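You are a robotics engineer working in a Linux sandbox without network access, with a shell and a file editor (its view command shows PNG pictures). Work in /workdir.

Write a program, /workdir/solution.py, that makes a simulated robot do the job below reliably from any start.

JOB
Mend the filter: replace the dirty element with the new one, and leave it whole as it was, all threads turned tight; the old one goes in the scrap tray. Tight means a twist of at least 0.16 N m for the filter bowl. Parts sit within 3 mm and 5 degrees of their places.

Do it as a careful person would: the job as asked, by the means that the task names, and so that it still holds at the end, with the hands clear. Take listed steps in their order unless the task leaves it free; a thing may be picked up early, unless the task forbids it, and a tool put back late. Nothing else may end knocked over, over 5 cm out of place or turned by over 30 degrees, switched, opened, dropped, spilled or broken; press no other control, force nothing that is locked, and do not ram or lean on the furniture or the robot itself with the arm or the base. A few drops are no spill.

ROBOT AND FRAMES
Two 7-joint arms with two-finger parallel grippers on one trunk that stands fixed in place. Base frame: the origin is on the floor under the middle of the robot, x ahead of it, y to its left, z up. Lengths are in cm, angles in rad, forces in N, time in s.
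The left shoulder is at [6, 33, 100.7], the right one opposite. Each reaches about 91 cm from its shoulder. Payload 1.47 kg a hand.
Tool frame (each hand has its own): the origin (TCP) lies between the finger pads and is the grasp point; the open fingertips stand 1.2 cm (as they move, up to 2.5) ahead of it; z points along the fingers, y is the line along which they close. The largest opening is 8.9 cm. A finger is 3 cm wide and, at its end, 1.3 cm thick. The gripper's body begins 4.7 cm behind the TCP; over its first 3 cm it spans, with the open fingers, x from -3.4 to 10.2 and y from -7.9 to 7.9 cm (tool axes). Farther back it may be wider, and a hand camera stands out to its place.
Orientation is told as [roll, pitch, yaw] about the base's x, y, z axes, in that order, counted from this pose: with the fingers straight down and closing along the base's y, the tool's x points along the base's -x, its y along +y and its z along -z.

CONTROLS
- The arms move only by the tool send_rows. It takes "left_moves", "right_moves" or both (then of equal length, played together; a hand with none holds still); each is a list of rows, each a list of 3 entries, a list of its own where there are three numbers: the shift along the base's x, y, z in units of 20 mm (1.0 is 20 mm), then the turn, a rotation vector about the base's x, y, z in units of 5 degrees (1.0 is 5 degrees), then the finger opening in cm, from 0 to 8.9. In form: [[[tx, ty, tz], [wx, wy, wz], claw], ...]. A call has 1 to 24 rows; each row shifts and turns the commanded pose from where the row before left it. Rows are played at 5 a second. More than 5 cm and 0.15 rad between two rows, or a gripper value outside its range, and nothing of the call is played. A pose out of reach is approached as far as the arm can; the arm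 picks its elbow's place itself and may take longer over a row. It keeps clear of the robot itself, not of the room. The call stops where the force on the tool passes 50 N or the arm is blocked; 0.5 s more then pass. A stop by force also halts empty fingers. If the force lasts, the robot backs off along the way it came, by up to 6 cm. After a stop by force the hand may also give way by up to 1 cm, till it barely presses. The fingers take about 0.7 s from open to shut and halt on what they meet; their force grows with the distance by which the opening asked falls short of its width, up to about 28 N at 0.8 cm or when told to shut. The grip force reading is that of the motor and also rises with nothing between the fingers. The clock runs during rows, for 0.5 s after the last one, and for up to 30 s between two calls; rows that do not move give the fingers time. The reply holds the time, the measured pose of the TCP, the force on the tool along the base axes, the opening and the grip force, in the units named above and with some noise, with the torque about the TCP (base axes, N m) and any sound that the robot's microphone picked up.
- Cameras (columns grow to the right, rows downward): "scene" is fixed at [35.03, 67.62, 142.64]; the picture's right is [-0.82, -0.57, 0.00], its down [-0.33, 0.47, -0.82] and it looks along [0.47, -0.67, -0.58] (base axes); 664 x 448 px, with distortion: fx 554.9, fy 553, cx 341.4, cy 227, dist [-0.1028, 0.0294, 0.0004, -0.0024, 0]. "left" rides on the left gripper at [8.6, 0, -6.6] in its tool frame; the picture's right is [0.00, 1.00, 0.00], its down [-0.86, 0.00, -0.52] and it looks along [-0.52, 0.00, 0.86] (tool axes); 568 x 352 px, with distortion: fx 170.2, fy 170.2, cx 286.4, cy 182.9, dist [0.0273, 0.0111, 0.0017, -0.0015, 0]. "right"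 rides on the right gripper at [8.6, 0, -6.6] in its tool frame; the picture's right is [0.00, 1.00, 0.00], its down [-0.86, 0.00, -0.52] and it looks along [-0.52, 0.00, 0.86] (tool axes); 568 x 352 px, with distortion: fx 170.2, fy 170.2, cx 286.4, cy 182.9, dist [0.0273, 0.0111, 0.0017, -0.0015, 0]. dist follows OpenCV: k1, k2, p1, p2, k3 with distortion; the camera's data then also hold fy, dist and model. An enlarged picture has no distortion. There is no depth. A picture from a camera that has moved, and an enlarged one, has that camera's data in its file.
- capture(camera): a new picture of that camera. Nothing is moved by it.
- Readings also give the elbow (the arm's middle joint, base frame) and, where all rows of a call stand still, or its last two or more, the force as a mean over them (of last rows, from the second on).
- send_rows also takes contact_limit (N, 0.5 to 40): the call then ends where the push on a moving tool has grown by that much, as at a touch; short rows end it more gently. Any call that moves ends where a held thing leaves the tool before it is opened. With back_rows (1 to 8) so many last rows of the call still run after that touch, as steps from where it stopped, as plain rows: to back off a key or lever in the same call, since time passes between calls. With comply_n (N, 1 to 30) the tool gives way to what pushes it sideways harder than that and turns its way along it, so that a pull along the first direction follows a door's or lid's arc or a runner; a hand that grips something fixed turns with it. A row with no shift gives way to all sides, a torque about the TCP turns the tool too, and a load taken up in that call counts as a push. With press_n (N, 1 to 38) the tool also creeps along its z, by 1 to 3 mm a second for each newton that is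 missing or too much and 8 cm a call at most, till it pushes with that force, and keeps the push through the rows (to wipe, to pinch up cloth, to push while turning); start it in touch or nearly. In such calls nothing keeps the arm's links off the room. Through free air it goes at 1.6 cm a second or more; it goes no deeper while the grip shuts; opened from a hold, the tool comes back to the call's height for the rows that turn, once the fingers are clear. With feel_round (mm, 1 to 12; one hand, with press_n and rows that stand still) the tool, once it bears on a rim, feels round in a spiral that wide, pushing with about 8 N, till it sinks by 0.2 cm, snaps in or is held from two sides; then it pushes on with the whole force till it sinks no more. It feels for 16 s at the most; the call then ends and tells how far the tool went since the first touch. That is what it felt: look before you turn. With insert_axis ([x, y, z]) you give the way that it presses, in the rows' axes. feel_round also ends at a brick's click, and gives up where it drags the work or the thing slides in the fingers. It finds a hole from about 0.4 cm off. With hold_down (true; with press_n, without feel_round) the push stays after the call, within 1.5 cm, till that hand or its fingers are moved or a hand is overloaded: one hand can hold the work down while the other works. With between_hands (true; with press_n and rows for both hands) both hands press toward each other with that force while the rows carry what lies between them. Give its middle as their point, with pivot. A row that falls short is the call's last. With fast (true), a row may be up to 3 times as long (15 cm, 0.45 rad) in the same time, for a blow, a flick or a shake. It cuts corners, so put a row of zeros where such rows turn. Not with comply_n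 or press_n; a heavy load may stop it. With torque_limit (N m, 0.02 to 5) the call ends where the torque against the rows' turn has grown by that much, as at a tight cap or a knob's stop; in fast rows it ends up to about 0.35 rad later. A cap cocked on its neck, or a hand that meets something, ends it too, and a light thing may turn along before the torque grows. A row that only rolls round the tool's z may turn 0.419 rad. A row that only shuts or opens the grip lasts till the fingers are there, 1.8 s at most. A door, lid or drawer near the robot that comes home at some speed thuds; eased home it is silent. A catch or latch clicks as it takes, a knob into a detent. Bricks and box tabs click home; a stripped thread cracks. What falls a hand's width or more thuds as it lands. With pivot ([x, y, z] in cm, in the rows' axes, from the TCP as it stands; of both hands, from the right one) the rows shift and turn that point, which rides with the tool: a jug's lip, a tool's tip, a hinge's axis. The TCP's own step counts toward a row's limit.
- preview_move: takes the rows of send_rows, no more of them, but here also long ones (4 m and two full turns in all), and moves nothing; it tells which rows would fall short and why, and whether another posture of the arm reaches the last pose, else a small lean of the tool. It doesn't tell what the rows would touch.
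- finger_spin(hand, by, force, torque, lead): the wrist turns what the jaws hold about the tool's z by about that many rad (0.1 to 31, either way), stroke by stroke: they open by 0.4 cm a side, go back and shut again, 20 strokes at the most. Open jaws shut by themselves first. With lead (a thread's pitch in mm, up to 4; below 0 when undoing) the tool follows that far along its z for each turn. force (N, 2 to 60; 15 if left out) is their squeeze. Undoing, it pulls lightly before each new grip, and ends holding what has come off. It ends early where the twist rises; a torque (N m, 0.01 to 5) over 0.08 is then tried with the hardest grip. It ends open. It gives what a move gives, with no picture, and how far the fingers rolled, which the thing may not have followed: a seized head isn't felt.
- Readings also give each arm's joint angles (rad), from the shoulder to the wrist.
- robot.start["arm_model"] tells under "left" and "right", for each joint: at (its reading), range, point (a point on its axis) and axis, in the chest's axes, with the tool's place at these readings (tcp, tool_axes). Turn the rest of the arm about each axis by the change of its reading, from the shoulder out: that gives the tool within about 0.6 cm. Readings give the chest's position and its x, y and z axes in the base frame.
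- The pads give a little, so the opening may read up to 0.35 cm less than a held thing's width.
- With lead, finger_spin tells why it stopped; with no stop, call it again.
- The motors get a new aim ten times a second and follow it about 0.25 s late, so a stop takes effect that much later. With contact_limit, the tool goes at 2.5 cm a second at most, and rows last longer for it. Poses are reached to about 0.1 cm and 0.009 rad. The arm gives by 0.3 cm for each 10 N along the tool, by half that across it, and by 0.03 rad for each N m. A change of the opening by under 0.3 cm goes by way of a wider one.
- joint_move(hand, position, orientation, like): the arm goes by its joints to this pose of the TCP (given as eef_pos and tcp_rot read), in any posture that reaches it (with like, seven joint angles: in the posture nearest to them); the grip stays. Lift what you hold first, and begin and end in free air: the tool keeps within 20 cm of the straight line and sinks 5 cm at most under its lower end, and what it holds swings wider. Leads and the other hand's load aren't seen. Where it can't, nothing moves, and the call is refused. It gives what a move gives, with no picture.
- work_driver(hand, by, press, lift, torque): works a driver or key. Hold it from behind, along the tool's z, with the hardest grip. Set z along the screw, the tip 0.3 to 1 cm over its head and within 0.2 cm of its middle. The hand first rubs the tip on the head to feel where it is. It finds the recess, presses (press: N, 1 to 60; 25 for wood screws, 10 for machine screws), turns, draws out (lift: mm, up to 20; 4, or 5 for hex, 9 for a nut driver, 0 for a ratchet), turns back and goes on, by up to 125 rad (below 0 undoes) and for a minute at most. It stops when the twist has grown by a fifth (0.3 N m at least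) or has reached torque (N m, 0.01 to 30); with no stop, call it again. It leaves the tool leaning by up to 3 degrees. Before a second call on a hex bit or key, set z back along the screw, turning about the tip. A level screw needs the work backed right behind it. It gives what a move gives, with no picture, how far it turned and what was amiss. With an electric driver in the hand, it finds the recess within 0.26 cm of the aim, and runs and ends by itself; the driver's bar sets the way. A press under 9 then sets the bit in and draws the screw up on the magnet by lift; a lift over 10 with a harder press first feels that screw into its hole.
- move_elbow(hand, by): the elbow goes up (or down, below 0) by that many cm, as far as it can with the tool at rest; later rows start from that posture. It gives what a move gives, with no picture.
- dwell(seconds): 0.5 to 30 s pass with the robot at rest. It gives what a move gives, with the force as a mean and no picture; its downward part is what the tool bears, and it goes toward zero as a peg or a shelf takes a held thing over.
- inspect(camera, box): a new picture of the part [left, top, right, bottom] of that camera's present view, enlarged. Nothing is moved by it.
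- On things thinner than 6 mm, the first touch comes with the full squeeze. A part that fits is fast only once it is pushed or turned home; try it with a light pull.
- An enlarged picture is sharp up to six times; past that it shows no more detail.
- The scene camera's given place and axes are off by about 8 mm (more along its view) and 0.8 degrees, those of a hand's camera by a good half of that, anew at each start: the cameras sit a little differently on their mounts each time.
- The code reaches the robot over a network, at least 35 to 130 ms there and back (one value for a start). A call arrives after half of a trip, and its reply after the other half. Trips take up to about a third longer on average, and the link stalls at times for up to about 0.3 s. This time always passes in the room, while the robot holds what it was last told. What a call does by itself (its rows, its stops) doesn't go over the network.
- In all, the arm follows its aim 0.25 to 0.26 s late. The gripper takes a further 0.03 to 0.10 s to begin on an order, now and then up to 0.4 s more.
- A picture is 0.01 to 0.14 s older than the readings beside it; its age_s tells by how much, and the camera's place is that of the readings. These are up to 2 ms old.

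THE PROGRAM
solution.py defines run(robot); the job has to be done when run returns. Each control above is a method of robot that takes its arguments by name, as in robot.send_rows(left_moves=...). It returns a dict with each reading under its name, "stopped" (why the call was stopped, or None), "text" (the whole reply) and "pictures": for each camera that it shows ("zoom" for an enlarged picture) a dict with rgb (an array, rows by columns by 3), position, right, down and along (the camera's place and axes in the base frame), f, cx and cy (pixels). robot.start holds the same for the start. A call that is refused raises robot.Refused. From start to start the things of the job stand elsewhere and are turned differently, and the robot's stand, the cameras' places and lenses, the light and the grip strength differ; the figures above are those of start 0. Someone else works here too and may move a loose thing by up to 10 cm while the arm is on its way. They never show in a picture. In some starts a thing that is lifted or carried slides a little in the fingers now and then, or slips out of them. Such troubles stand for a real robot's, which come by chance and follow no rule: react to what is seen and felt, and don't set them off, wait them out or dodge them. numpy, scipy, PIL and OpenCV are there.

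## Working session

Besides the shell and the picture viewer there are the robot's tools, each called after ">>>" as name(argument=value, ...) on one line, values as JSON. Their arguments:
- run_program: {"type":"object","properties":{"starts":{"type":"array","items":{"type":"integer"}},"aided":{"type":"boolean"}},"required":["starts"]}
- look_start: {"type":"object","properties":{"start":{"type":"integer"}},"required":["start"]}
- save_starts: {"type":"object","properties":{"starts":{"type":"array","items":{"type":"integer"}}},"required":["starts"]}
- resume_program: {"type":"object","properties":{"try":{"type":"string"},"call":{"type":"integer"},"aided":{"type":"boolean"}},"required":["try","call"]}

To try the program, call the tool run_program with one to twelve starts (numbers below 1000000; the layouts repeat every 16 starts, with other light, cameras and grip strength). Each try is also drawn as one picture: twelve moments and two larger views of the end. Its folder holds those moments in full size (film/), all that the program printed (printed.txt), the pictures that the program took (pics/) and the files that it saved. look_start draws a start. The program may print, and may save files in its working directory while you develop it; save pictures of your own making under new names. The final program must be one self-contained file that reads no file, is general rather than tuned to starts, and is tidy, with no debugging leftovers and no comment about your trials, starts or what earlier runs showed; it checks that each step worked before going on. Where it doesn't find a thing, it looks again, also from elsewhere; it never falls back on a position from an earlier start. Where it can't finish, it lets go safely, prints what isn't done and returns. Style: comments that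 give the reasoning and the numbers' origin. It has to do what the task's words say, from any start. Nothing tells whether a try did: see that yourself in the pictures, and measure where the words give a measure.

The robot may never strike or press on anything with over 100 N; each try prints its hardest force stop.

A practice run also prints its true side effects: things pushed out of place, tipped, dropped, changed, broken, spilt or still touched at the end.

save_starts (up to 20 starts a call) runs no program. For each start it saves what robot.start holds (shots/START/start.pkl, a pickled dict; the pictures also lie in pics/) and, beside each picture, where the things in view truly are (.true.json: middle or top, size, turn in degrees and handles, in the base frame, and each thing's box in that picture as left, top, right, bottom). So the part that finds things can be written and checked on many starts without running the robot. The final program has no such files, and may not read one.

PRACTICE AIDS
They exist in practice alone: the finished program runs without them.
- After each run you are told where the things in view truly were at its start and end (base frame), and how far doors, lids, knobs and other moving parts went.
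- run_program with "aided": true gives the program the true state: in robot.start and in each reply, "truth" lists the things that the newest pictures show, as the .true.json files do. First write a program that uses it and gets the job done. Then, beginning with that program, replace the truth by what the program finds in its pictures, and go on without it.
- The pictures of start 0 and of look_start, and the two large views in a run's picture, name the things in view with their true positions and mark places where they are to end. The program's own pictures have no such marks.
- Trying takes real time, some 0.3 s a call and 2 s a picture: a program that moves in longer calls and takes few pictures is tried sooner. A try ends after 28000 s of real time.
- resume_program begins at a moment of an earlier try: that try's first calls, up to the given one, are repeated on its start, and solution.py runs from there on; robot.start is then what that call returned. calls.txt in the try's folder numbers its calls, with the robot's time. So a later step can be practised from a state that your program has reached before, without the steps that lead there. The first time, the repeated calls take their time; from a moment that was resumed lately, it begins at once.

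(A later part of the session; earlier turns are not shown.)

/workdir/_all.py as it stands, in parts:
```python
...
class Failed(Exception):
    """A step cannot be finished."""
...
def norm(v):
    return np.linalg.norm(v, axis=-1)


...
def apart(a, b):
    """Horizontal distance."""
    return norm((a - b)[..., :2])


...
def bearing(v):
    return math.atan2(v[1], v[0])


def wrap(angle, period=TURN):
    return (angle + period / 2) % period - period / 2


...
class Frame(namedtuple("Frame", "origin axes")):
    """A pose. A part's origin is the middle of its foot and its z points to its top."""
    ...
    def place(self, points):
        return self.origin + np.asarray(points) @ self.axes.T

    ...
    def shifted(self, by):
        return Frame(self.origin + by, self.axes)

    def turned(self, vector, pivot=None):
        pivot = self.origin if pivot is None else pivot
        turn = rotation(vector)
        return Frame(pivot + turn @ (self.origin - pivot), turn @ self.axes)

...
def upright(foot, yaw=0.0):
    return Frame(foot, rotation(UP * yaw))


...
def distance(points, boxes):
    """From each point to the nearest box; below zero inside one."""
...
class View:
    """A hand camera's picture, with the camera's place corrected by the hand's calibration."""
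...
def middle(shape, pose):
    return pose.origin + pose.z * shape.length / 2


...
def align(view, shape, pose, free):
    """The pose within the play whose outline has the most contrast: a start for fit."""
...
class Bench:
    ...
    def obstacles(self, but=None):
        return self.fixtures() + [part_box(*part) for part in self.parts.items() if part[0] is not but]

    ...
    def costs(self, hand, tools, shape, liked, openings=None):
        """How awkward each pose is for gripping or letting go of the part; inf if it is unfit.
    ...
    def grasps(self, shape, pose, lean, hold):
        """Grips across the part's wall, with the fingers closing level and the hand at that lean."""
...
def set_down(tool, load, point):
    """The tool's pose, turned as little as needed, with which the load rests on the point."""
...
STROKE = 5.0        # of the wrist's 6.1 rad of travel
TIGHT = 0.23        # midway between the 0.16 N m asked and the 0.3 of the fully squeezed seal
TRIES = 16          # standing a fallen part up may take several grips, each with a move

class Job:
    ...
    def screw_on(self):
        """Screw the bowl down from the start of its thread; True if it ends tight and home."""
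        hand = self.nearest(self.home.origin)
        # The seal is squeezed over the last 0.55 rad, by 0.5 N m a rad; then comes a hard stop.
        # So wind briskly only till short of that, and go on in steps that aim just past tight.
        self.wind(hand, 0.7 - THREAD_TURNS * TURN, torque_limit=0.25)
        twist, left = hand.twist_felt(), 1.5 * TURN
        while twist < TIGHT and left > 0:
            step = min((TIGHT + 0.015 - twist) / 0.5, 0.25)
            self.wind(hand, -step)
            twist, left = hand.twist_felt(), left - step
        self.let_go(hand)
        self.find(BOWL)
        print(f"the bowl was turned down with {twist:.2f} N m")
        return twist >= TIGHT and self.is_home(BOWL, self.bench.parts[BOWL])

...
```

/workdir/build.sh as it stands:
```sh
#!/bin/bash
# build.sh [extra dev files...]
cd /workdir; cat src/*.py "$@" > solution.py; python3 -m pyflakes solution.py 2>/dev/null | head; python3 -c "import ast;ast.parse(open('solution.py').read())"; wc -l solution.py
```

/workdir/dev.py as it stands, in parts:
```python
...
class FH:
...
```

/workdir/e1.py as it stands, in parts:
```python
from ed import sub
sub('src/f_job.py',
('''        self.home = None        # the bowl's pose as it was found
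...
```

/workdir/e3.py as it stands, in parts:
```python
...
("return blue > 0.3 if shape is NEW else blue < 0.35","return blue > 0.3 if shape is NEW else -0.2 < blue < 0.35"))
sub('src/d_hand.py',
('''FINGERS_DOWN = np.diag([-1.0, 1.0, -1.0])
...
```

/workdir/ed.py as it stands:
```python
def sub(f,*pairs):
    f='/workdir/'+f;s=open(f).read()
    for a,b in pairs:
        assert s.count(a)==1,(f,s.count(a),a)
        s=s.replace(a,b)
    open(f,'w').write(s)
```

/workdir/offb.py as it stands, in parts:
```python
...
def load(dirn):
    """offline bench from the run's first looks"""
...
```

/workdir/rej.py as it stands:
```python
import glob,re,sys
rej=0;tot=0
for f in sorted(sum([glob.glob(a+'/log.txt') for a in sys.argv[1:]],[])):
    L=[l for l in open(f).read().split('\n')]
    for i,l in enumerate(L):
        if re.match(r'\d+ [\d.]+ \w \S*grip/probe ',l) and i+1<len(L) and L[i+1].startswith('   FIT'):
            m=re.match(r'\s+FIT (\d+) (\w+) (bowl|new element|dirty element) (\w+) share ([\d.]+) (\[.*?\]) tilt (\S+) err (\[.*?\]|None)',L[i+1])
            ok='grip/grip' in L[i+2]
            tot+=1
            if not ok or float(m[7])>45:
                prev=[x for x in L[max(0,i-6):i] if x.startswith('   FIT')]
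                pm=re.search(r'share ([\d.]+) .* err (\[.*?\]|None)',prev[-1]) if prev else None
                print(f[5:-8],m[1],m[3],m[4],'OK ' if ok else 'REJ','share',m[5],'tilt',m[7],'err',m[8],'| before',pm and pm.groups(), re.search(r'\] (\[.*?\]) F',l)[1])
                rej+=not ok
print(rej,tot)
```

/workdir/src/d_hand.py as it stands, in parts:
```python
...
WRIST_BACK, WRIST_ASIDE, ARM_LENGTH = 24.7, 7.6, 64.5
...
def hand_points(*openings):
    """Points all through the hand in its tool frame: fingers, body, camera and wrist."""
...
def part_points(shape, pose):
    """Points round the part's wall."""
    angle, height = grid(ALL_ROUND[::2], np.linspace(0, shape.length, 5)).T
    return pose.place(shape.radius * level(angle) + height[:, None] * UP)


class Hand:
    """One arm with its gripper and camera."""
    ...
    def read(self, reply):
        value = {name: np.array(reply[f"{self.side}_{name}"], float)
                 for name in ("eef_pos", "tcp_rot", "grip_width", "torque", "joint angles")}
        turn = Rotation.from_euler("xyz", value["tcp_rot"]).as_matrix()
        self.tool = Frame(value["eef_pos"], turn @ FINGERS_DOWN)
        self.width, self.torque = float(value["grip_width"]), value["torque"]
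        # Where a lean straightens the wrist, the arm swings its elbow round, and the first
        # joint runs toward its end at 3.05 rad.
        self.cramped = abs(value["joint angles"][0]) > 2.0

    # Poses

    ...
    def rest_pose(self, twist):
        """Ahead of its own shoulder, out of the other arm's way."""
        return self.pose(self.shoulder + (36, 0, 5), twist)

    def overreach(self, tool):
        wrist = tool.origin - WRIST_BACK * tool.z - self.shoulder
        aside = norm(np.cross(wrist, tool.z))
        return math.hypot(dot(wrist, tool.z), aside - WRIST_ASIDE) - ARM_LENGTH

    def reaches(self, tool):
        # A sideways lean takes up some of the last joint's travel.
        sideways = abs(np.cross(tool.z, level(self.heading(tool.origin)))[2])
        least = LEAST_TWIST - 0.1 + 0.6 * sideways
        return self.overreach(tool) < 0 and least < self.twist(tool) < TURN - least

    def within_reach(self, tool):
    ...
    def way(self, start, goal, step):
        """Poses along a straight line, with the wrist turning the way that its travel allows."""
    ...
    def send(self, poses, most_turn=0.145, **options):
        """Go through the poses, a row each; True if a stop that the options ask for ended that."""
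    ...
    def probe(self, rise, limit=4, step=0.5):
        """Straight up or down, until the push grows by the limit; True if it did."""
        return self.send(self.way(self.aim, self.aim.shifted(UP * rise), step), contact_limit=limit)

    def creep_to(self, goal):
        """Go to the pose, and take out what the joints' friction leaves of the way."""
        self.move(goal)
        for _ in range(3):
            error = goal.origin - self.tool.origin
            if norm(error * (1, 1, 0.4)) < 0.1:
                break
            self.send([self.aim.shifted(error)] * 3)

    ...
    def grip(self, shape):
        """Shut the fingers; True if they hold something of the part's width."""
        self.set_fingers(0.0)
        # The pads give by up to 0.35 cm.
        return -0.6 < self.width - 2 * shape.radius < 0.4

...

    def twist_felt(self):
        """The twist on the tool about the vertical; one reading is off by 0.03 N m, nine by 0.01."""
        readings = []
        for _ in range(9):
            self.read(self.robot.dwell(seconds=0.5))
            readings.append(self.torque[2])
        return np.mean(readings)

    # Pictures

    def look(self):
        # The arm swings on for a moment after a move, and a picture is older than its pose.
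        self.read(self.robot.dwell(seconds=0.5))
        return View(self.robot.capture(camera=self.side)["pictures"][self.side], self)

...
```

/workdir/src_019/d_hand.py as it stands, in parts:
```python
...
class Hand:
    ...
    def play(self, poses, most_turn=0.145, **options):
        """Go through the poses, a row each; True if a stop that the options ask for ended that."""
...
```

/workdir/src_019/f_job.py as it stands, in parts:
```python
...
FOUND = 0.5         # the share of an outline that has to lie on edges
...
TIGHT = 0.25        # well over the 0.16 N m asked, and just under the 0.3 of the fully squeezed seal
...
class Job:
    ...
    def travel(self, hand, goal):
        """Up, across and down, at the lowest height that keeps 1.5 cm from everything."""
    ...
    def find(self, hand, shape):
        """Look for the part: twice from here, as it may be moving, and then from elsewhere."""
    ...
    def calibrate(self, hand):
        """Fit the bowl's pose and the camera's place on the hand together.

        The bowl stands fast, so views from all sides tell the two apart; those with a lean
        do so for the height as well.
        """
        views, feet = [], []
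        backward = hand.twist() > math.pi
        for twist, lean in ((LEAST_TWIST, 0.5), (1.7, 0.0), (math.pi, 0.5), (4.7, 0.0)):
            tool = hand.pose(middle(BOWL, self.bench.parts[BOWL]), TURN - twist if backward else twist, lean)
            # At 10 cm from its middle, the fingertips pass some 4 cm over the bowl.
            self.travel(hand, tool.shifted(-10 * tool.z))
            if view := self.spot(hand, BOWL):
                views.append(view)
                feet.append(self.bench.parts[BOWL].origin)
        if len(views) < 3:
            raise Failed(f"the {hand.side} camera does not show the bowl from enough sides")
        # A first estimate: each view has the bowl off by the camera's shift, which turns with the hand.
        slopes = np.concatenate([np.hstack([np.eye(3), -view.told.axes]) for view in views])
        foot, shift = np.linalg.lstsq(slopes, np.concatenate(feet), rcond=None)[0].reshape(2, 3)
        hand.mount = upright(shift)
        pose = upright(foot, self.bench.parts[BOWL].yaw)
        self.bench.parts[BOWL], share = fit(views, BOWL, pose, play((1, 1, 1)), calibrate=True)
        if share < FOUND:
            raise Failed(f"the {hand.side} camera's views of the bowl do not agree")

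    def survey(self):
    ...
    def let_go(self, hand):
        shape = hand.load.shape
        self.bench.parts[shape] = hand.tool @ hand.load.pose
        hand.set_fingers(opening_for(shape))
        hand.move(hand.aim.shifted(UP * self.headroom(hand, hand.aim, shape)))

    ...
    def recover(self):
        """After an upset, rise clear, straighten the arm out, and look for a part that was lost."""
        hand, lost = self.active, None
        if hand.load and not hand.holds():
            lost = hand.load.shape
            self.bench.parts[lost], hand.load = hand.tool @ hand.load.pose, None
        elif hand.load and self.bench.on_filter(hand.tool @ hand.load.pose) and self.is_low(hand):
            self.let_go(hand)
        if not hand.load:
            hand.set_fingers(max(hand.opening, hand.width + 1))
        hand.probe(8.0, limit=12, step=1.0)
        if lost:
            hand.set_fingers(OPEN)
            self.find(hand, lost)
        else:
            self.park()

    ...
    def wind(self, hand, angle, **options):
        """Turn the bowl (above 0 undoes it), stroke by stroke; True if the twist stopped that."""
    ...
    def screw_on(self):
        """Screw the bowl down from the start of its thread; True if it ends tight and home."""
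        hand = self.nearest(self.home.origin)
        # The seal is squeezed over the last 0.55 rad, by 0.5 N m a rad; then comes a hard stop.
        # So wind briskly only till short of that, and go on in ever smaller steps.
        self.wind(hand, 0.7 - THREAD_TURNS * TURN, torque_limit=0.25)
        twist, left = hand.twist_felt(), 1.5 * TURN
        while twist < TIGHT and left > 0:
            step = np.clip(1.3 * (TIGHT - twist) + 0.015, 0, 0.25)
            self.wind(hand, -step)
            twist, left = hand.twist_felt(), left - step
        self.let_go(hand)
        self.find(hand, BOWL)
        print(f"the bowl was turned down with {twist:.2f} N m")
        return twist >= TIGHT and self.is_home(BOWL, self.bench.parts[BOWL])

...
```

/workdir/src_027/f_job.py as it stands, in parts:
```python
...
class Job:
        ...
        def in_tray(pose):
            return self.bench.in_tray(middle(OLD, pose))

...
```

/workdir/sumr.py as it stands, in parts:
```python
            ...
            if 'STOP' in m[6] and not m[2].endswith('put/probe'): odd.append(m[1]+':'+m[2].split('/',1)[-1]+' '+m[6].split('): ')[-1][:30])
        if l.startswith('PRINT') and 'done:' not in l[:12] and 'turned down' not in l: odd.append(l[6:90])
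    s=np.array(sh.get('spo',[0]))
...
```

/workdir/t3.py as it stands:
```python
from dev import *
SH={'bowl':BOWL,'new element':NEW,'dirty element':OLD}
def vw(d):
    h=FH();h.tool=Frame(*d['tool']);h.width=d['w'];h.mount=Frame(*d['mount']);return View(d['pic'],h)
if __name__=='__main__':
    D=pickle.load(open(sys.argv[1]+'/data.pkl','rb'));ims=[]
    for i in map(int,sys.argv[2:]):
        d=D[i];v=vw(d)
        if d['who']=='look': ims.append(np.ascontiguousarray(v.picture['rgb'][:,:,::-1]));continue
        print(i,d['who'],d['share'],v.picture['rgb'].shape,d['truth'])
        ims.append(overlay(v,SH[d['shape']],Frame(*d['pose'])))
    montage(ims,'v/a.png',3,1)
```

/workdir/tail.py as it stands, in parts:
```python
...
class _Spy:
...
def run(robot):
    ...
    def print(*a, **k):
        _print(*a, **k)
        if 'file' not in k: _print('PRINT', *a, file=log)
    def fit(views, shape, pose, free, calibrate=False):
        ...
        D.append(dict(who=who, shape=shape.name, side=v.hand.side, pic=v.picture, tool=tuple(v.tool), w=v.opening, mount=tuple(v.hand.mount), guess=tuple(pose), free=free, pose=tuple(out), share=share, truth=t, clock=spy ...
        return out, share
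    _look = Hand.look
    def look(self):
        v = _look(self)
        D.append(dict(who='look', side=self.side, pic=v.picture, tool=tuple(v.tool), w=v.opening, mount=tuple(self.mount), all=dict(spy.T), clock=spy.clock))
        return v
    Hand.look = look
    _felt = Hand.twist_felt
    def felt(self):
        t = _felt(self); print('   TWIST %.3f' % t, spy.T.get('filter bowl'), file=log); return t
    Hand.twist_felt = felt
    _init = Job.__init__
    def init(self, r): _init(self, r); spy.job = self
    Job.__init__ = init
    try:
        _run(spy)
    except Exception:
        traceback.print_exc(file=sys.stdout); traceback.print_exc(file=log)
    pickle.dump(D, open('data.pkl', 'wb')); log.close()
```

```bash
cd /workdir && python3 - <<'E'
from ed import sub
sub('src/d_hand.py',
("""        self.cramped = abs(value["joint angles"][0]) > 2.0
""","""        self.cramped = abs(value["joint angles"][0]) > 2.0
        self.last_joint = value["joint angles"][6]
"""),
("""        return self.overreach(tool) < 0 and least < self.twist(tool) < TURN - least
""","""        # Two wrists with their cameras need 18 cm; the other one rests opposite this hand's place.
        gap = apart(tool.origin - WRIST_BACK * tool.z, self.rest_pose(0).origin * (1, -1, 1))
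        return self.overreach(tool) < 0 and least < self.twist(tool) < TURN - least and gap > 18
"""),
('''    def twist_felt(self):
        """The twist on the tool about the vertical; one reading is off by 0.03 N m, nine by 0.01."""
        readings = []
        for _ in range(9):
            self.read(self.robot.dwell(seconds=0.5))
            readings.append(self.torque[2])
        return np.mean(readings)

''',''),
('''    def creep_to(self, goal):''','''    def rise_clear(self):
        """Up by 8 cm; a last joint that has come to its end at 3.05 rad is turned back on the way."""
        relief = self.last_joint / 4 if abs(self.last_joint) > 2.95 else 0.0
        goal = self.aim.shifted(UP * 8).turned(self.aim.z * relief)
        self.send(self.way(self.aim, goal, 1.0), contact_limit=12)

    def creep_to(self, goal):'''))
sub('src/f_job.py',
("        hand.probe(8.0, limit=12, step=1.0)\n","        hand.rise_clear()\n"),
("""TIGHT = 0.23        # midway between the 0.16 N m asked and the 0.3 of the fully squeezed seal
""","""TIGHT = 0.21        # over the 0.16 N m asked by three times its error, and short of the hard stop at 0.3
"""),
("""        # So wind briskly only till short of that, and go on in steps that aim just past tight.
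        self.wind(hand, 0.7 - THREAD_TURNS * TURN, torque_limit=0.25)
        twist, left = hand.twist_felt(), 1.5 * TURN
        while twist < TIGHT and left > 0:
            step = min((TIGHT + 0.015 - twist) / 0.5, 0.25)
            self.wind(hand, -step)
            twist, left = hand.twist_felt(), left - step
""","""        # So wind briskly only till short of that, and go on in small steps.
        self.wind(hand, 0.7 - THREAD_TURNS * TURN, torque_limit=0.25)
        felt, twist, left = [0.0] * 3 + [hand.torque[2]], 0.0, 1.5 * TURN
        while twist < TIGHT and left > 0:
            step = 0.04 if max(felt[-2:]) > 0.12 else 0.1
            self.wind(hand, -step)
            # The twist fades at rest, so it is read as each step ends. One reading is off by
            # 0.03 N m; the mean of the last four by half that, and it lags by 0.03.
            felt.append(hand.torque[2])
            twist, left = np.mean(felt[-4:]), left - step
"""),
("""        print(f"the bowl was turned down with {twist:.2f} N m")""","""        print(f"the bowl's last steps took {twist:.2f} N m")"""),
('''        The bowl stands fast, so views from all sides tell the two apart; those with a lean
        do so for the height as well.
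        """''','''        The bowl stands fast, so views from all sides tell the two apart; those with a lean
        do so for the height as well. The farther hand has to lean in all its views, so it takes
        the bowl's place as the nearer one has found it.
        """'''),
("""        foot, shift = np.linalg.lstsq(slopes, np.concatenate(feet), rcond=None)[0].reshape(2, 3)
        hand.mount = hand.mount.shifted(shift)
        pose = upright(foot, self.bench.parts[BOWL].yaw)
        self.bench.parts[BOWL], share = fit(views, BOWL, pose, play((1, 1, 1)), calibrate=True)
        if share < FOUND:
            raise Failed(f"the {hand.side} camera's views of the bowl do not agree")
""","""        foot = np.linalg.lstsq(slopes, np.concatenate(feet), rcond=None)[0][:3]
        pose = self.home or upright(foot, self.bench.parts[BOWL].yaw)
        shifts = [(pose.origin - seen) @ view.told.axes for view, seen in zip(views, feet)]
        hand.mount = hand.mount.shifted(np.mean(shifts, 0))
        pose, share = fit(views, BOWL, pose, play([0.0 if self.home else 1.0] * 3), calibrate=True)
        if share < FOUND:
            raise Failed(f"the {hand.side} camera's views of the bowl do not agree")
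        self.home = self.bench.parts[BOWL] = pose
"""),
("""        feet = []
        for hand in sorted(self.hands, key=lambda hand: hand is not self.active):
            self.calibrate(hand)
            feet.append(self.bench.parts[BOWL].origin)
        if norm(feet[0] - feet[1]) > 1.0:
            raise Failed("the two cameras do not agree on where the filter is")
        self.home = self.bench.parts[BOWL] = upright(np.mean(feet, 0), self.bench.parts[BOWL].yaw)
""","""        for hand in sorted(self.hands, key=lambda hand: norm(self.bench.parts[BOWL].origin - hand.shoulder)):
            self.calibrate(hand)
"""))
s=open('tail.py').read()
a=s.index("    _felt = Hand.twist_felt");b=s.index("    _init = Job.__init__")
open('tail.py','w').write(s[:a]+s[b:])
s=open('sumr.py').read().replace("'turned down' not in l","'last steps' not in l");open('sumr.py','w').write(s)
E
cat > lay.py <<'E'

# ======== development: after toppling, lay the bowl with its cap away from the robot ========
_tbo2 = Job.take_bowl_off
def _lay(self):
    if hasattr(self, 'toppled') and not hasattr(self, 'laid'):
        rng = np.random.default_rng(int(self.active.robot.start['pictures']['scene']['rgb'].astype(np.int64).sum()) + 2)
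        b = self.bench
        for _ in range(4):
            if self.active.load: break
            pose = b.parts[BOWL]
            opts = [(b.costs(h, [t], BOWL, math.pi)[0], k, h, t) for h in self.hands for k, t in enumerate(b.grasps(BOWL, pose, 0.0, 4.5))]
            c, _, h, t = min(opts, key=lambda o: o[0])
            if c == np.inf: break
            self.grip(BOWL, h, t, pose)
        self.laid = True
        hand = self.active
        if hand.load:
            pts = np.concatenate([hand_points(7.2), part_points(*hand.load)])
            for i in range(3000):
                point = b.machine.origin * (1, 1, 0) + (rng.uniform(-15, 4), rng.uniform(-14, 22), b.height)
                tool = set_down(hand.aim, hand.load, point)
                ang = wrap(rng.uniform(-1, 1) * (0.9 + i / 1500) - bearing((tool @ hand.load.pose).z))
                tool = tool.turned(UP * ang, point)
                if hand.reaches(tool) and distance(tool.place(pts), b.obstacles(BOWL)).min() > 1.0 and not b.in_tray(point): break
            self.travel(hand, tool.shifted(UP * 2)); hand.probe(-3, step=0.25)
            self.let_go(hand); self.find(BOWL)
            print('laid', middle(BOWL, b.parts[BOWL]).round(1), round(math.degrees(bearing(b.parts[BOWL].z))))
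    _tbo2(self)
Job.take_bowl_off = _lay
E
./build.sh topple.py lay.py tail.py; sed -n '/def calibrate/,/def survey/p' solution.py
```

```text
1688 solution.py
    def calibrate(self, hand):
        """Fit the bowl's pose and the camera's place on the hand together.

        The bowl stands fast, so views from all sides tell the two apart; those with a lean
        do so for the height as well. The farther hand has to lean in all its views, so it takes
        the bowl's place as the nearer one has found it.
        """
        views, feet = [], []
        backward = hand.twist() > math.pi
        for twist, lean in ((LEAST_TWIST, 0.5), (1.7, 0.0), (math.pi, 0.5), (4.7, 0.0)):
            tool = hand.pose(middle(BOWL, self.bench.parts[BOWL]), TURN - twist if backward else twist, lean)
            # At 10 cm from its middle, the fingertips pass some 4 cm over the bowl.
            self.travel(hand, tool.shifted(-10 * tool.z))
            if view := self.spot(BOWL):
                views.append(view)
                feet.append(self.bench.parts[BOWL].origin)
        if len(views) < 3:
            raise Failed(f"the {hand.side} camera does not show the bowl from enough sides")
        # A first estimate: each view has the bowl off by the camera's shift, which turns with the hand.
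        slopes = np.concatenate([np.hstack([np.eye(3), -view.told.axes]) for view in views])
        foot = np.linalg.lstsq(slopes, np.concatenate(feet), rcond=None)[0][:3]
        pose = self.home or upright(foot, self.bench.parts[BOWL].yaw)
        shifts = [(pose.origin - seen) @ view.told.axes for view, seen in zip(views, feet)]
        hand.mount = hand.mount.shifted(np.mean(shifts, 0))
        pose, share = fit(views, BOWL, pose, play([0.0 if self.home else 1.0] * 3), calibrate=True)
        if share < FOUND:
            raise Failed(f"the {hand.side} camera's views of the bowl do not agree")
        self.home = self.bench.parts[BOWL] = pose

    def survey(self):
```

>>> run_program(starts=[16,17,19,20,24,26,28,29,30,31,37,39], aided=true)

```text
start 16: the program ran to its end; ended at 84 s after 59 calls; force stops 0; side effects: none; picture: runs/037_start16/film.png
truly, at the start (base frame, cm): element middle [72.9, 20.5, 76.5], turned 51.0 degrees; filter bowl middle [68.5, 4.0, 83.0], turned -90.0 degrees; dirty element middle [68.5, 4.0, 82.0], turned -90.0 degrees; filter scrap top [62.3, -18.3, 74.4], turned -122.0 degrees; scrap tray middle [62.3, -18.3, 75.7], turned -122.0 degrees
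truly, at the end (base frame, cm): element middle [72.9, 20.5, 76.5], turned 51.0 degrees; filter bowl middle [68.5, 4.0, 83.0], turned -90.0 degrees; dirty element middle [68.5, 4.0, 82.0], turned -90.0 degrees; filter scrap top [62.3, -18.3, 74.4], turned -122.0 degrees; scrap tray middle [62.3, -18.3, 75.7], turned -122.0 degrees
stopped, as the right camera's views of the bowl do not agree. Not done: find the parts; take the bowl off; put the dirty element in the scrap tray; fit the new element; screw the bowl on tight

start 17: the program ran to its end; ended at 449 s after 317 calls; force stops 0; side effects: none; picture: runs/037_start17/film.png
truly, at the start (base frame, cm): element middle [69.8, 25.3, 76.5], turned -150.0 degrees; filter bowl middle [68.5, 14.0, 83.0], turned -90.0 degrees; dirty element middle [68.5, 14.0, 82.0], turned -90.0 degrees; filter scrap top [61.0, -12.1, 74.4], turned -73.0 degrees; scrap tray middle [61.0, -12.1, 75.7], turned -73.0 degrees
truly, at the end (base frame, cm): element middle [68.5, 14.0, 82.0], turned 165.0 degrees; filter bowl middle [68.5, 14.0, 83.0], turned -88.0 degrees; dirty element middle [61.2, -12.2, 76.9], turned -75.0 degrees; filter scrap top [61.0, -12.1, 74.4], turned -73.0 degrees; scrap tray middle [61.0, -12.1, 75.7], turned -73.0 degrees
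done: find the parts
toppled toward 167
laid [53.4 35.3 76.8] 32
done: take the bowl off
done: put the dirty element in the scrap tray
done: fit the new element
the bowl's last steps took 0.23 N m
done: screw the bowl on tight

start 19: the program ran to its end; ended at 90 s after 59 calls; force stops 0; side effects: none; picture: runs/037_start19/film.png
truly, at the start (base frame, cm): element middle [74.7, 17.4, 76.5], turned -155.0 degrees; filter bowl middle [68.5, 9.0, 83.0], turned -90.0 degrees; dirty element middle [68.5, 9.0, 82.0], turned -90.0 degrees; filter scrap top [67.0, -20.7, 74.4], turned -95.0 degrees; plastic cup middle [35.0, 83.0, 90.8], turned -81.0 degrees; plastic cup middle [22.0, 83.0, 90.8], turned -90.0 degrees; cup stack middle [35.0, 83.0, 87.7], turned -81.0 degrees; cup stack middle [22.0, 83.0, 87.7], turned -90.0 degrees; scrap tray middle [67.0, -20.7, 75.7], turned -95.0 degrees; plastic cup middle [35.0, 96.0, 90.8], turned -63.0 degrees; plastic cup middle [22.0, 96.0, 90.8], turned -72.0 degrees; cup stack middle [35.0, 96.0, 87.7], turned -63.0 degrees; cup stack middle [22.0, 96.0, 87.7], turned -72.0 degrees
truly, at the end (base frame, cm): element middle [74.7, 17.4, 76.5], turned -155.0 degrees; filter bowl middle [68.5, 9.0, 83.0], turned -90.0 degrees; dirty element middle [68.5, 9.0, 82.0], turned -90.0 degrees; filter scrap top [67.0, -20.7, 74.4], turned -95.0 degrees; scrap tray middle [67.0, -20.7, 75.7], turned -95.0 degrees
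stopped, as the right camera's views of the bowl do not agree. Not done: find the parts; take the bowl off; put the dirty element in the scrap tray; fit the new element; screw the bowl on tight

start 20: the program ran to its end; ended at 524 s after 347 calls; force stops 0; side effects: none; picture: runs/037_start20/film.png
truly, at the start (base frame, cm): element middle [70.4, 29.2, 76.5], turned -156.0 degrees; filter bowl middle [68.5, 14.0, 83.0], turned -90.0 degrees; dirty element middle [68.5, 14.0, 82.0], turned -90.0 degrees; filter scrap top [63.1, -8.5, 74.4], turned -81.0 degrees; scrap tray middle [63.1, -8.5, 75.7], turned -81.0 degrees
truly, at the end (base frame, cm): element middle [68.5, 14.1, 82.0], turned -141.0 degrees; filter bowl middle [68.5, 14.0, 83.0], turned -90.0 degrees; dirty element middle [63.1, -8.6, 76.9], turned -165.0 degrees; filter scrap top [63.1, -8.5, 74.4], turned -81.0 degrees; scrap tray middle [63.1, -8.5, 75.7], turned -81.0 degrees
done: find the parts
toppled toward 109
laid [55.2 11.  76.7] 21
done: take the bowl off
done: put the dirty element in the scrap tray
done: fit the new element
the bowl's last steps took 0.23 N m
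done: screw the bowl on tight

start 24: the program ran to its end; ended at 86 s after 59 calls; force stops 0; side effects: none; picture: runs/037_start24/film.png
truly, at the start (base frame, cm): element middle [59.4, 19.7, 76.5], turned -43.0 degrees; filter bowl middle [68.5, 9.0, 83.0], turned -90.0 degrees; dirty element middle [68.5, 9.0, 82.0], turned -90.0 degrees; filter scrap top [67.2, -14.3, 74.4], turned -60.0 degrees; scrap tray middle [67.2, -14.3, 75.7], turned -60.0 degrees
truly, at the end (base frame, cm): element middle [59.4, 19.7, 76.5], turned -43.0 degrees; filter bowl middle [68.5, 9.0, 83.0], turned -90.0 degrees; dirty element middle [68.5, 9.0, 82.0], turned -90.0 degrees; filter scrap top [67.2, -14.3, 74.4], turned -60.0 degrees; scrap tray middle [67.2, -14.3, 75.7], turned -60.0 degrees
stopped, as the right camera's views of the bowl do not agree. Not done: find the parts; take the bowl off; put the dirty element in the scrap tray; fit the new element; screw the bowl on tight

start 26: the program ran to its end; ended at 555 s after 373 calls; force stops 0; side effects: none; picture: runs/037_start26/film.png
truly, at the start (base frame, cm): element middle [76.3, 25.6, 76.5], turned 71.0 degrees; filter bowl middle [68.5, 14.0, 83.0], turned -90.0 degrees; dirty element middle [68.5, 14.0, 82.0], turned -90.0 degrees; filter scrap top [67.9, -13.8, 74.4], turned -107.0 degrees; scrap tray middle [67.9, -13.8, 75.7], turned -107.0 degrees
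truly, at the end (base frame, cm): element middle [68.5, 13.9, 82.0], turned 75.0 degrees; filter bowl middle [68.5, 14.0, 83.0], turned -87.0 degrees; dirty element middle [68.2, -13.8, 76.9], turned -150.0 degrees; filter scrap top [68.0, -13.8, 74.4], turned -107.0 degrees; scrap tray middle [68.0, -13.8, 75.7], turned -107.0 degrees
done: find the parts
toppled toward -150
laid [53.8 17.3 76.4] -9
done: take the bowl off
done: put the dirty element in the scrap tray
done: fit the new element
the bowl's last steps took 0.22 N m
done: screw the bowl on tight

start 28: the program ran to its end; ended at 539 s after 350 calls; force stops 0; side effects: none; picture: runs/037_start28/film.png
truly, at the start (base frame, cm): element middle [59.3, 27.4, 76.5], turned 110.0 degrees; filter bowl middle [68.5, 14.0, 83.0], turned -90.0 degrees; dirty element middle [68.5, 14.0, 82.0], turned -90.0 degrees; filter scrap top [70.4, -9.6, 74.4], turned -77.0 degrees
truly, at the end (base frame, cm): element middle [68.6, 14.0, 82.0], turned -175.0 degrees; filter bowl middle [68.5, 14.0, 83.0], turned -87.0 degrees; dirty element middle [70.6, -9.5, 76.9], turned -120.0 degrees; filter scrap top [70.4, -9.6, 74.4], turned -77.0 degrees
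done: find the parts
toppled toward -141
laid [55.  15.4 76.7] 20
done: take the bowl off
done: put the dirty element in the scrap tray
done: fit the new element
the bowl's last steps took 0.23 N m
done: screw the bowl on tight

start 29: the program ran to its end; ended at 83 s after 59 calls; force stops 0; side effects: none; picture: runs/037_start29/film.png
truly, at the start (base frame, cm): element middle [56.5, 19.2, 76.5], turned -44.0 degrees; filter bowl middle [68.5, 9.0, 83.0], turned -90.0 degrees; dirty element middle [68.5, 9.0, 82.0], turned -90.0 degrees; filter scrap top [69.1, -21.9, 74.4], turned -89.0 degrees; scrap tray middle [69.1, -21.9, 75.7], turned -89.0 degrees
truly, at the end (base frame, cm): element middle [56.5, 19.2, 76.5], turned -44.0 degrees; filter bowl middle [68.5, 9.0, 83.0], turned -90.0 degrees; dirty element middle [68.5, 9.0, 82.0], turned -90.0 degrees; filter scrap top [69.1, -21.9, 74.4], turned -89.0 degrees; scrap tray middle [69.1, -21.9, 75.7], turned -89.0 degrees
stopped, as the right camera's views of the bowl do not agree. Not done: find the parts; take the bowl off; put the dirty element in the scrap tray; fit the new element; screw the bowl on tight

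start 30: the program ran to its end; ended at 84 s after 60 calls; force stops 0; side effects: none; picture: runs/037_start30/film.png
truly, at the start (base frame, cm): element middle [65.1, 22.5, 76.5], turned -65.0 degrees; filter bowl middle [68.5, 4.0, 83.0], turned -90.0 degrees; dirty element middle [68.5, 4.0, 82.0], turned -90.0 degrees; filter scrap top [63.1, -25.6, 74.4], turned -88.0 degrees; scrap tray middle [63.1, -25.6, 75.7], turned -88.0 degrees
truly, at the end (base frame, cm): element middle [65.1, 22.5, 76.5], turned -65.0 degrees; filter bowl middle [68.5, 4.0, 83.0], turned -90.0 degrees; dirty element middle [68.5, 4.0, 82.0], turned -90.0 degrees; filter scrap top [63.1, -25.6, 74.4], turned -88.0 degrees; scrap tray middle [63.1, -25.6, 75.7], turned -88.0 degrees
stopped, as the right camera's views of the bowl do not agree. Not done: find the parts; take the bowl off; put the dirty element in the scrap tray; fit the new element; screw the bowl on tight

start 31: the program ran to its end; ended at 98 s after 62 calls; force stops 0; side effects: none; picture: runs/037_start31/film.png
truly, at the start (base frame, cm): element middle [69.7, 20.8, 76.5], turned -23.0 degrees; filter bowl middle [68.5, -1.0, 83.0], turned -90.0 degrees; dirty element middle [68.5, -1.0, 82.0], turned -90.0 degrees; filter scrap top [60.6, -24.3, 74.4], turned -120.0 degrees; plastic cup middle [35.0, 73.0, 90.8], turned -81.0 degrees; cup stack middle [35.0, 73.0, 87.7], turned -81.0 degrees; plastic cup middle [35.0, 86.0, 90.8], turned -63.0 degrees; duct tape middle [55.0, 80.0, 82.4], turned 0.0 degrees; cup stack middle [35.0, 86.0, 87.7], turned -63.0 degrees
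truly, at the end (base frame, cm): element middle [69.7, 20.8, 76.5], turned -23.0 degrees; filter bowl middle [68.5, -1.0, 83.0], turned -90.0 degrees; dirty element middle [68.5, -1.0, 82.0], turned -90.0 degrees; filter scrap top [60.6, -24.3, 74.4], turned -120.0 degrees; scrap tray middle [60.6, -24.3, 75.7], turned -120.0 degrees
stopped, as the left camera's views of the bowl do not agree. Not done: find the parts; take the bowl off; put the dirty element in the scrap tray; fit the new element; screw the bowl on tight

start 37: the program ran to its end; ended at 82 s after 59 calls; force stops 0; side effects: none; picture: runs/037_start37/film.png
truly, at the start (base frame, cm): element middle [73.5, 13.4, 76.5], turned -32.0 degrees; filter bowl middle [68.5, 4.0, 83.0], turned -90.0 degrees; dirty element middle [68.5, 4.0, 82.0], turned -90.0 degrees; filter scrap top [61.1, -13.6, 74.4], turned -110.0 degrees; scrap tray middle [61.1, -13.6, 75.7], turned -110.0 degrees
truly, at the end (base frame, cm): element middle [73.5, 13.4, 76.5], turned -32.0 degrees; filter bowl middle [68.5, 4.0, 83.0], turned -90.0 degrees; dirty element middle [68.5, 4.0, 82.0], turned -90.0 degrees; filter scrap top [61.1, -13.6, 74.4], turned -110.0 degrees; scrap tray middle [61.1, -13.6, 75.7], turned -110.0 degrees
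stopped, as the right camera's views of the bowl do not agree. Not done: find the parts; take the bowl off; put the dirty element in the scrap tray; fit the new element; screw the bowl on tight

start 39: the program ran to its end; ended at 462 s after 315 calls; force stops 0; side effects: none; picture: runs/037_start39/film.png
truly, at the start (base frame, cm): element middle [65.1, 32.1, 76.5], turned 103.0 degrees; filter bowl middle [68.5, 4.0, 83.0], turned -90.0 degrees; dirty element middle [68.5, 4.0, 82.0], turned -90.0 degrees; filter scrap top [72.0, -24.4, 74.4], turned -64.0 degrees; scrap tray middle [72.0, -24.4, 75.7], turned -64.0 degrees
truly, at the end (base frame, cm): element middle [68.5, 4.1, 82.0], turned 74.0 degrees; filter bowl middle [68.5, 4.0, 83.0], turned -86.0 degrees; dirty element middle [72.2, -24.4, 76.9], turned -120.0 degrees; filter scrap top [72.0, -24.4, 74.4], turned -64.0 degrees; scrap tray middle [72.0, -24.4, 75.7], turned -64.0 degrees
done: find the parts
toppled toward 124
done: take the bowl off
done: put the dirty element in the scrap tray
done: fit the new element
the bowl's last steps took 0.22 N m
done: screw the bowl on tight
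```

```bash
cd /workdir && grep -H "calibrate bowl" runs/037*/log.txt | cut -c6-190; python3 rej.py 'runs/037*'
```

```text
037_start16/log.txt:   FIT 12 calibrate bowl left share 0.85 [68.47, 4.07, 82.97] tilt 0.0 err [-0.03, 0.07, -0.03] (0, -90.0) ('mount', [0.41, 0.26, -0.62])
037_start16/log.txt:   FIT 21 calibrate bowl right share 0.47 [68.47, 4.07, 82.97] tilt 0.0 err [-0.03, 0.07, -0.03] (0, -90.0) ('mount', [-0.04, -0.11, -0.72])
037_start17/log.txt:   FIT 12 calibrate bowl left share 0.88 [68.45, 14.01, 83.01] tilt 0.0 err [-0.05, 0.01, 0.01] (0, -90.0) ('mount', [-0.01, -0.57, -0.64])
037_start17/log.txt:   FIT 21 calibrate bowl right share 0.60 [68.45, 14.01, 83.01] tilt 0.0 err [-0.05, 0.01, 0.01] (0, -90.0) ('mount', [-0.41, -0.18, -0.58])
037_start19/log.txt:   FIT 12 calibrate bowl left share 0.85 [68.56, 9.07, 83.04] tilt 0.0 err [0.06, 0.07, 0.04] (0, -90.0) ('mount', [-0.07, 0.36, -0.73])
037_start19/log.txt:   FIT 21 calibrate bowl right share 0.43 [68.56, 9.07, 83.04] tilt 0.0 err [0.06, 0.07, 0.04] (0, -90.0) ('mount', [-0.07, 0.15, 0.78])
037_start20/log.txt:   FIT 12 calibrate bowl left share 0.88 [68.57, 14.08, 82.99] tilt 0.0 err [0.07, 0.08, -0.01] (0, -90.0) ('mount', [0.04, 0.02, -1.22])
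037_start20/log.txt:   FIT 21 calibrate bowl right share 0.58 [68.57, 14.08, 82.99] tilt 0.0 err [0.07, 0.08, -0.01] (0, -90.0) ('mount', [0.26, -0.06, -0.16])
037_start24/log.txt:   FIT 12 calibrate bowl left share 0.88 [68.56, 9.06, 83.02] tilt 0.0 err [0.06, 0.06, 0.02] (0, -90.0) ('mount', [0.5, -0.65, -0.4])
037_start24/log.txt:   FIT 21 calibrate bowl right share 0.49 [68.56, 9.06, 83.02] tilt 0.0 err [0.06, 0.06, 0.02] (0, -90.0) ('mount', [-0.1, 0.33, 0.56])
037_start26/log.txt:   FIT 12 calibrate bowl left share 0.86 [68.58, 13.98, 83.01] tilt 0.0 err [0.08, -0.02, 0.01] (0, -90.0) ('mount', [-0.6, -0.1, 0.33])
037_start26/log.txt:   FIT 21 calibrate bowl right share 0.52 [68.58, 13.98, 83.01] tilt 0.0 err [0.08, -0.02, 0.01] (0, -90.0) ('mount', [0.53, 0.19, 1.25])
037_start28/log.txt:   FIT 12 calibrate bowl left share 0.87 [68.53, 13.95, 82.99] tilt 0.0 err [0.03, -0.05, -0.01] (0, -90.0) ('mount', [0.32, -0.07, 0.35])
037_start28/log.txt:   FIT 21 calibrate bowl right share 0.57 [68.53, 13.95, 82.99] tilt 0.0 err [0.03, -0.05, -0.01] (0, -90.0) ('mount', [-0.46, 0.03, 0.11])
037_start29/log.txt:   FIT 12 calibrate bowl left share 0.85 [68.54, 9.09, 83.03] tilt 0.0 err [0.04, 0.09, 0.03] (0, -90.0) ('mount', [0.01, 0.22, 0.38])
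037_start29/log.txt:   FIT 21 calibrate bowl right share 0.48 [68.54, 9.09, 83.03] tilt 0.0 err [0.04, 0.09, 0.03] (0, -90.0) ('mount', [0.25, -0.07, 0.82])
037_start30/log.txt:   FIT 13 calibrate bowl left share 0.86 [68.55, 4.1, 83.04] tilt 0.0 err [0.05, 0.1, 0.04] (0, -90.0) ('mount', [0.44, -0.41, 0.09])
037_start30/log.txt:   FIT 22 calibrate bowl right share 0.36 [68.55, 4.1, 83.04] tilt 0.0 err [0.05, 0.1, 0.04] (0, -90.0) ('mount', [0.23, -0.26, 0.51])
037_start31/log.txt:   FIT 12 calibrate bowl right share 0.84 [68.56, -0.93, 82.98] tilt 0.0 err [0.06, 0.07, -0.02] (0, -90.0) ('mount', [-0.35, 0.46, 0.34])
037_start31/log.txt:   FIT 21 calibrate bowl left share 0.43 [68.56, -0.93, 82.98] tilt 0.0 err [0.06, 0.07, -0.02] (0, -90.0) ('mount', [-0.53, -0.44, 0.14])
037_start37/log.txt:   FIT 12 calibrate bowl left share 0.80 [68.42, 3.95, 82.94] tilt 0.0 err [-0.08, -0.05, -0.06] (0, -90.0) ('mount', [-0.07, -0.0, -0.25])
037_start37/log.txt:   FIT 21 calibrate bowl right share 0.49 [68.42, 3.95, 82.94] tilt 0.0 err [-0.08, -0.05, -0.06] (0, -90.0) ('mount', [-0.2, 0.23, 0.48])
037_start39/log.txt:   FIT 13 calibrate bowl left share 0.87 [68.51, 4.08, 82.94] tilt 0.0 err [0.01, 0.08, -0.06] (0, -90.0) ('mount', [0.15, 0.1, 0.46])
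037_start39/log.txt:   FIT 22 calibrate bowl right share 0.55 [68.51, 4.08, 82.94] tilt 0.0 err [0.01, 0.08, -0.06] (0, -90.0) ('mount', [0.07, -0.15, -0.92])
037_start17 40 bowl left OK  share 0.75 tilt 90.0 err [-0.06, 0.01, 0.04] | before ('0.88', '[0.05, -0.02, 0.03]') [0.0, -0.005, 2.927]
037_start17 46 bowl left OK  share 0.68 tilt 90.0 err [-0.19, 0.02, -0.02] | before ('0.67', '[-0.09, 0.02, -0.02]') [0.003, -0.592, -2.576]
037_start20 40 bowl left OK  share 0.89 tilt 90.0 err [0.02, 0.12, -0.02] | before ('0.92', '[0.06, 0.06, 0.05]') [-0.004, 0.005, 1.92]
037_start20 46 bowl left OK  share 0.79 tilt 90.0 err [0.05, -0.04, -0.08] | before ('0.80', '[0.17, 0.05, 0.03]') [0.002, 0.002, -2.77]
037_start20 54 bowl left OK  share 0.91 tilt 90.0 err [-0.1, 0.19, 0.06] | before ('0.60', '[-0.08, 0.2, 0.14]') [0.004, 1.054, 2.626]
037_start26 41 bowl right OK  share 0.67 tilt 90.0 err [-0.2, -0.14, -0.36] | before ('0.89', '[-0.15, -0.08, -0.33]') [0.0, -0.005, -2.588]
037_start26 47 bowl right OK  share 0.74 tilt 90.0 err [-0.23, 0.0, -0.28] | before ('0.95', '[-0.16, -0.03, -0.23]') [0.002, 0.0, 2.983]
037_start26 55 bowl right OK  share 0.83 tilt 90.0 err [-0.02, -0.1, -0.16] | before ('0.81', '[-0.04, -0.15, -0.18]') [-0.009, 1.051, 2.88]
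037_start28 40 bowl right OK  share 0.75 tilt 90.0 err [0.04, 0.05, -0.02] | before ('0.92', '[0.08, 0.13, 0.04]') [0.0, -0.005, -2.478]
037_start28 46 bowl right OK  share 0.74 tilt 90.0 err [-0.06, 0.11, 0.1] | before ('0.89', '[-0.09, 0.06, 0.13]') [0.002, 0.003, 0.349]
037_start28 54 bowl right OK  share 0.90 tilt 90.0 err [-0.13, -0.01, 0.24] | before ('0.85', '[-0.13, -0.06, 0.29]') [0.005, 1.042, -3.131]
037_start39 41 bowl left OK  share 0.86 tilt 90.0 err [-0.06, 0.07, 0.07] | before ('0.74', '[-0.03, 0.11, 0.24]') [0.007, 1.053, 2.194]
0 32
```

```bash
cd /workdir && cat > t23.py <<'E'
from t3 import *
import glob
from multiprocessing import Pool
def one(f):
    D=pickle.load(open(f,'rb'))
    idx=[i for i,d in enumerate(D) if d['who']=='calibrate']
    if len(idx)<2: return ''
    y=D[idx[0]]['truth']['centre'][1]
    near,far=sorted(idx,key=lambda i:(D[i]['side']=='left')!=(y>0))
    if f.startswith('runs/037') and near!=idx[0]: return ''
    home=Frame(*D[near]['pose']); d=D[far]
    spots=[x for x in D[:far] if x['who']=='spot' and x['side']==d['side'] and x['share']>.5][-4:]
    later=[x for x in D[far:] if x['who']=='spot' and x['side']==d['side'] and x['share']>.7 and x['truth']][:5]
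    out='%s y=%d %s\n'%(f[5:-9],y,d['side'])
    for w in (1,0.15,0.07,0.04):
        h=FH(); vs=[]
        for x in spots:
            h.tool=Frame(*x['tool']); h.width=x['w']; vs.append(View(x['pic'],h))
        shifts=[(home.origin-x['pose'][0])@v.told.axes for v,x in zip(vs,spots)]
        h.mount=h.mount.shifted(np.mean(shifts,0))
        pose,share=fit(vs,BOWL,home,play((w,w,w)),calibrate=True)
        E=[]
        for x in later:
            h.tool=Frame(*x['tool']); h.width=x['w']; v=View(x['pic'],h); sh=SH[x['shape']]
            p,s=fit([v],sh,align(v,sh,Frame(*x['pose']),play((1,1,1))),play((1,1,1)))
            E.append(middle(sh,p)-x['truth']['centre'])
        out+='   w %.2f share %.2f err %s mount %s later %s\n'%(w,share,(middle(BOWL,pose)-d['truth']['centre']).round(2),h.mount.origin.round(2),np.mean(E,0).round(2) if E else '')
    return out
with Pool(4) as P: print(''.join(P.map(one,sorted(glob.glob('runs/037*/data.pkl')+glob.glob('runs/035_start2[0567]/data.pkl')))))
E
python3 t23.py
```

```text
035_start20 y=14 right
   w 1.00 share 0.86 err [-0.19 -0.13  0.3 ] mount [ 0.27  0.11 -1.05] later 
   w 0.15 share 0.86 err [-0.08 -0.05  0.02] mount [ 0.23 -0.02 -0.71] later 
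   w 0.07 share 0.85 err [-0.03 -0.02 -0.06] mount [ 0.21 -0.06 -0.55] later 
   w 0.04 share 0.81 err [-0.    0.01 -0.06] mount [ 0.22 -0.05 -0.44] later 
035_start25 y=4 right
   w 1.00 share 0.86 err [-0.06  0.01 -0.01] mount [ 0.16 -0.4  -0.23] later 
   w 0.15 share 0.86 err [-0.06  0.01 -0.  ] mount [ 0.16 -0.4  -0.24] later 
   w 0.07 share 0.86 err [-0.06  0.    0.  ] mount [ 0.16 -0.4  -0.24] later 
   w 0.04 share 0.85 err [-0.05 -0.01  0.01] mount [ 0.15 -0.4  -0.24] later 
035_start26 y=14 right
   w 1.00 share 0.86 err [-0.2  -0.12  0.28] mount [0.5  0.33 0.56] later 
   w 0.15 share 0.83 err [-0.12 -0.06  0.05] mount [0.5  0.21 0.82] later 
   w 0.07 share 0.78 err [-0.06 -0.02 -0.04] mount [0.48 0.15 1.01] later 
   w 0.04 share 0.73 err [-0.01 -0.02 -0.05] mount [0.47 0.15 1.15] later 
035_start27 y=-1 left
   w 1.00 share 0.86 err [-0.1  -0.02  0.03] mount [-0.09  0.01 -0.43] later [-0.13  0.01  0.14]
   w 0.15 share 0.86 err [-0.1  -0.02  0.02] mount [-0.09  0.01 -0.43] later [-0.13  0.01  0.14]
   w 0.07 share 0.86 err [-0.09 -0.02  0.01] mount [-0.09  0.   -0.41] later [-0.12  0.01  0.12]
   w 0.04 share 0.86 err [-0.07 -0.01  0.  ] mount [-0.08 -0.02 -0.39] later [-0.11  0.01  0.1 ]
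037_start16 y=4 right
   w 1.00 share 0.85 err [ 0.03 -0.07  0.07] mount [-0.06 -0.05 -0.61] later 
   w 0.15 share 0.84 err [ 0.03 -0.07  0.04] mount [-0.07 -0.06 -0.58] later 
   w 0.07 share 0.84 err [ 0.03 -0.06 -0.  ] mount [-0.07 -0.07 -0.56] later 
   w 0.04 share 0.82 err [ 0.03 -0.04 -0.02] mount [-0.07 -0.07 -0.57] later 
037_start17 y=14 right
   w 1.00 share 0.89 err [ 0.   -0.12  0.19] mount [-0.4  -0.05 -0.57] later 
   w 0.15 share 0.87 err [ 0.04 -0.09  0.08] mount [-0.41 -0.1  -0.44] later 
   w 0.07 share 0.88 err [ 0.05 -0.08  0.04] mount [-0.4  -0.12 -0.42] later 
   w 0.04 share 0.89 err [ 0.03 -0.06  0.03] mount [-0.4  -0.13 -0.45] later 
037_start19 y=9 right
   w 1.00 share 0.87 err [-0.05 -0.12  0.12] mount [-0.02  0.2   0.15] later 
   w 0.15 share 0.86 err [-0.03 -0.11  0.06] mount [-0.03  0.18  0.23] later 
   w 0.07 share 0.86 err [-0.01 -0.09  0.02] mount [-0.03  0.16  0.34] later 
   w 0.04 share 0.81 err [ 0.02 -0.05  0.01] mount [-0.02  0.19  0.48] later 
037_start20 y=14 right
   w 1.00 share 0.89 err [-0.15 -0.12  0.22] mount [ 0.28  0.08 -1.01] later 
   w 0.15 share 0.87 err [-0.07 -0.07  0.01] mount [ 0.27 -0.01 -0.76] later 
   w 0.07 share 0.87 err [-0.04 -0.04 -0.05] mount [ 0.25 -0.04 -0.63] later 
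   w 0.04 share 0.81 err [-0.   -0.01 -0.05] mount [ 0.25 -0.04 -0.51] later 
037_start24 y=9 right
   w 1.00 share 0.84 err [-0.01 -0.09  0.01] mount [-0.06  0.27  0.13] later 
   w 0.15 share 0.84 err [ 0.   -0.09 -0.  ] mount [-0.07  0.27  0.16] later 
   w 0.07 share 0.84 err [ 0.02 -0.07 -0.01] mount [-0.07  0.26  0.22] later 
   w 0.04 share 0.80 err [ 0.04 -0.04 -0.01] mount [-0.06  0.28  0.34] later 
037_start26 y=14 right
   w 1.00 share 0.88 err [-0.18 -0.1   0.22] mount [0.51 0.3  0.6 ] later [-0.07  0.03  0.38]
   w 0.15 share 0.86 err [-0.12 -0.05  0.06] mount [0.51 0.22 0.79] later [-0.08  0.03  0.16]
   w 0.07 share 0.83 err [-0.07 -0.03 -0.01] mount [0.49 0.18 0.94] later [-0.08  0.02  0.01]
   w 0.04 share 0.76 err [-0.02 -0.01 -0.01] mount [0.48 0.18 1.09] later [-0.1   0.01 -0.14]
037_start28 y=14 right
   w 1.00 share 0.87 err [-0.13  0.01  0.22] mount [-0.38  0.15 -0.1 ] later [-0.03  0.09  0.3 ]
   w 0.15 share 0.86 err [-0.08  0.05  0.07] mount [-0.39  0.09  0.06] later [-0.03  0.09  0.12]
   w 0.07 share 0.86 err [-0.05  0.05  0.02] mount [-0.4   0.06  0.12] later [-0.02  0.09  0.06]
   w 0.04 share 0.84 err [-0.04  0.03  0.  ] mount [-0.42  0.05  0.13] later [-0.02  0.08  0.04]
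037_start29 y=9 right
   w 1.00 share 0.87 err [-0.02 -0.07  0.09] mount [ 0.22 -0.08  0.38] later 
   w 0.15 share 0.87 err [-0.01 -0.06  0.05] mount [ 0.22 -0.1   0.43] later 
   w 0.07 share 0.86 err [ 0.01 -0.05  0.02] mount [ 0.23 -0.1   0.51] later 
   w 0.04 share 0.84 err [ 0.02 -0.02  0.01] mount [ 0.25 -0.09  0.61] later 
037_start30 y=4 right
   w 1.00 share 0.86 err [-0.02 -0.11  0.06] mount [ 0.04 -0.21  0.47] later 
   w 0.15 share 0.85 err [-0.01 -0.11  0.04] mount [ 0.04 -0.21  0.49] later 
   w 0.07 share 0.83 err [-0.01 -0.09  0.03] mount [ 0.04 -0.22  0.53] later 
   w 0.04 share 0.75 err [ 0.02 -0.06  0.02] mount [ 0.07 -0.22  0.64] later 
037_start31 y=-1 left
   w 1.00 share 0.87 err [-0.11 -0.01 -0.04] mount [-0.52 -0.52 -0.17] later 
   w 0.15 share 0.87 err [-0.11 -0.01 -0.04] mount [-0.52 -0.52 -0.16] later 
   w 0.07 share 0.86 err [-0.1  -0.01 -0.04] mount [-0.52 -0.52 -0.15] later 
   w 0.04 share 0.83 err [-0.07 -0.   -0.03] mount [-0.51 -0.54 -0.1 ] later 
037_start37 y=4 right
   w 1.00 share 0.82 err [0.   0.07 0.11] mount [-0.16  0.26  1.05] later 
   w 0.15 share 0.82 err [0.01 0.07 0.07] mount [-0.15  0.23  1.07] later 
   w 0.07 share 0.85 err [0.01 0.07 0.02] mount [-0.14  0.2   1.05] later 
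   w 0.04 share 0.76 err [-0.01  0.04 -0.02] mount [-0.13  0.16  0.94] later 
037_start39 y=4 right
   w 1.00 share 0.87 err [-0.02 -0.11  0.11] mount [-0.03 -0.01 -0.91] later [ 0.01 -0.1   0.23]
   w 0.15 share 0.86 err [-0.01 -0.1   0.05] mount [-0.04 -0.03 -0.86] later [ 0.01 -0.09  0.17]
   w 0.07 share 0.85 err [ 0.01 -0.08 -0.02] mount [-0.05 -0.05 -0.78] later [ 0.02 -0.07  0.1 ]
   w 0.04 share 0.83 err [ 0.02 -0.05 -0.05] mount [-0.08 -0.06 -0.75] later [ 0.01 -0.06  0.06]
```

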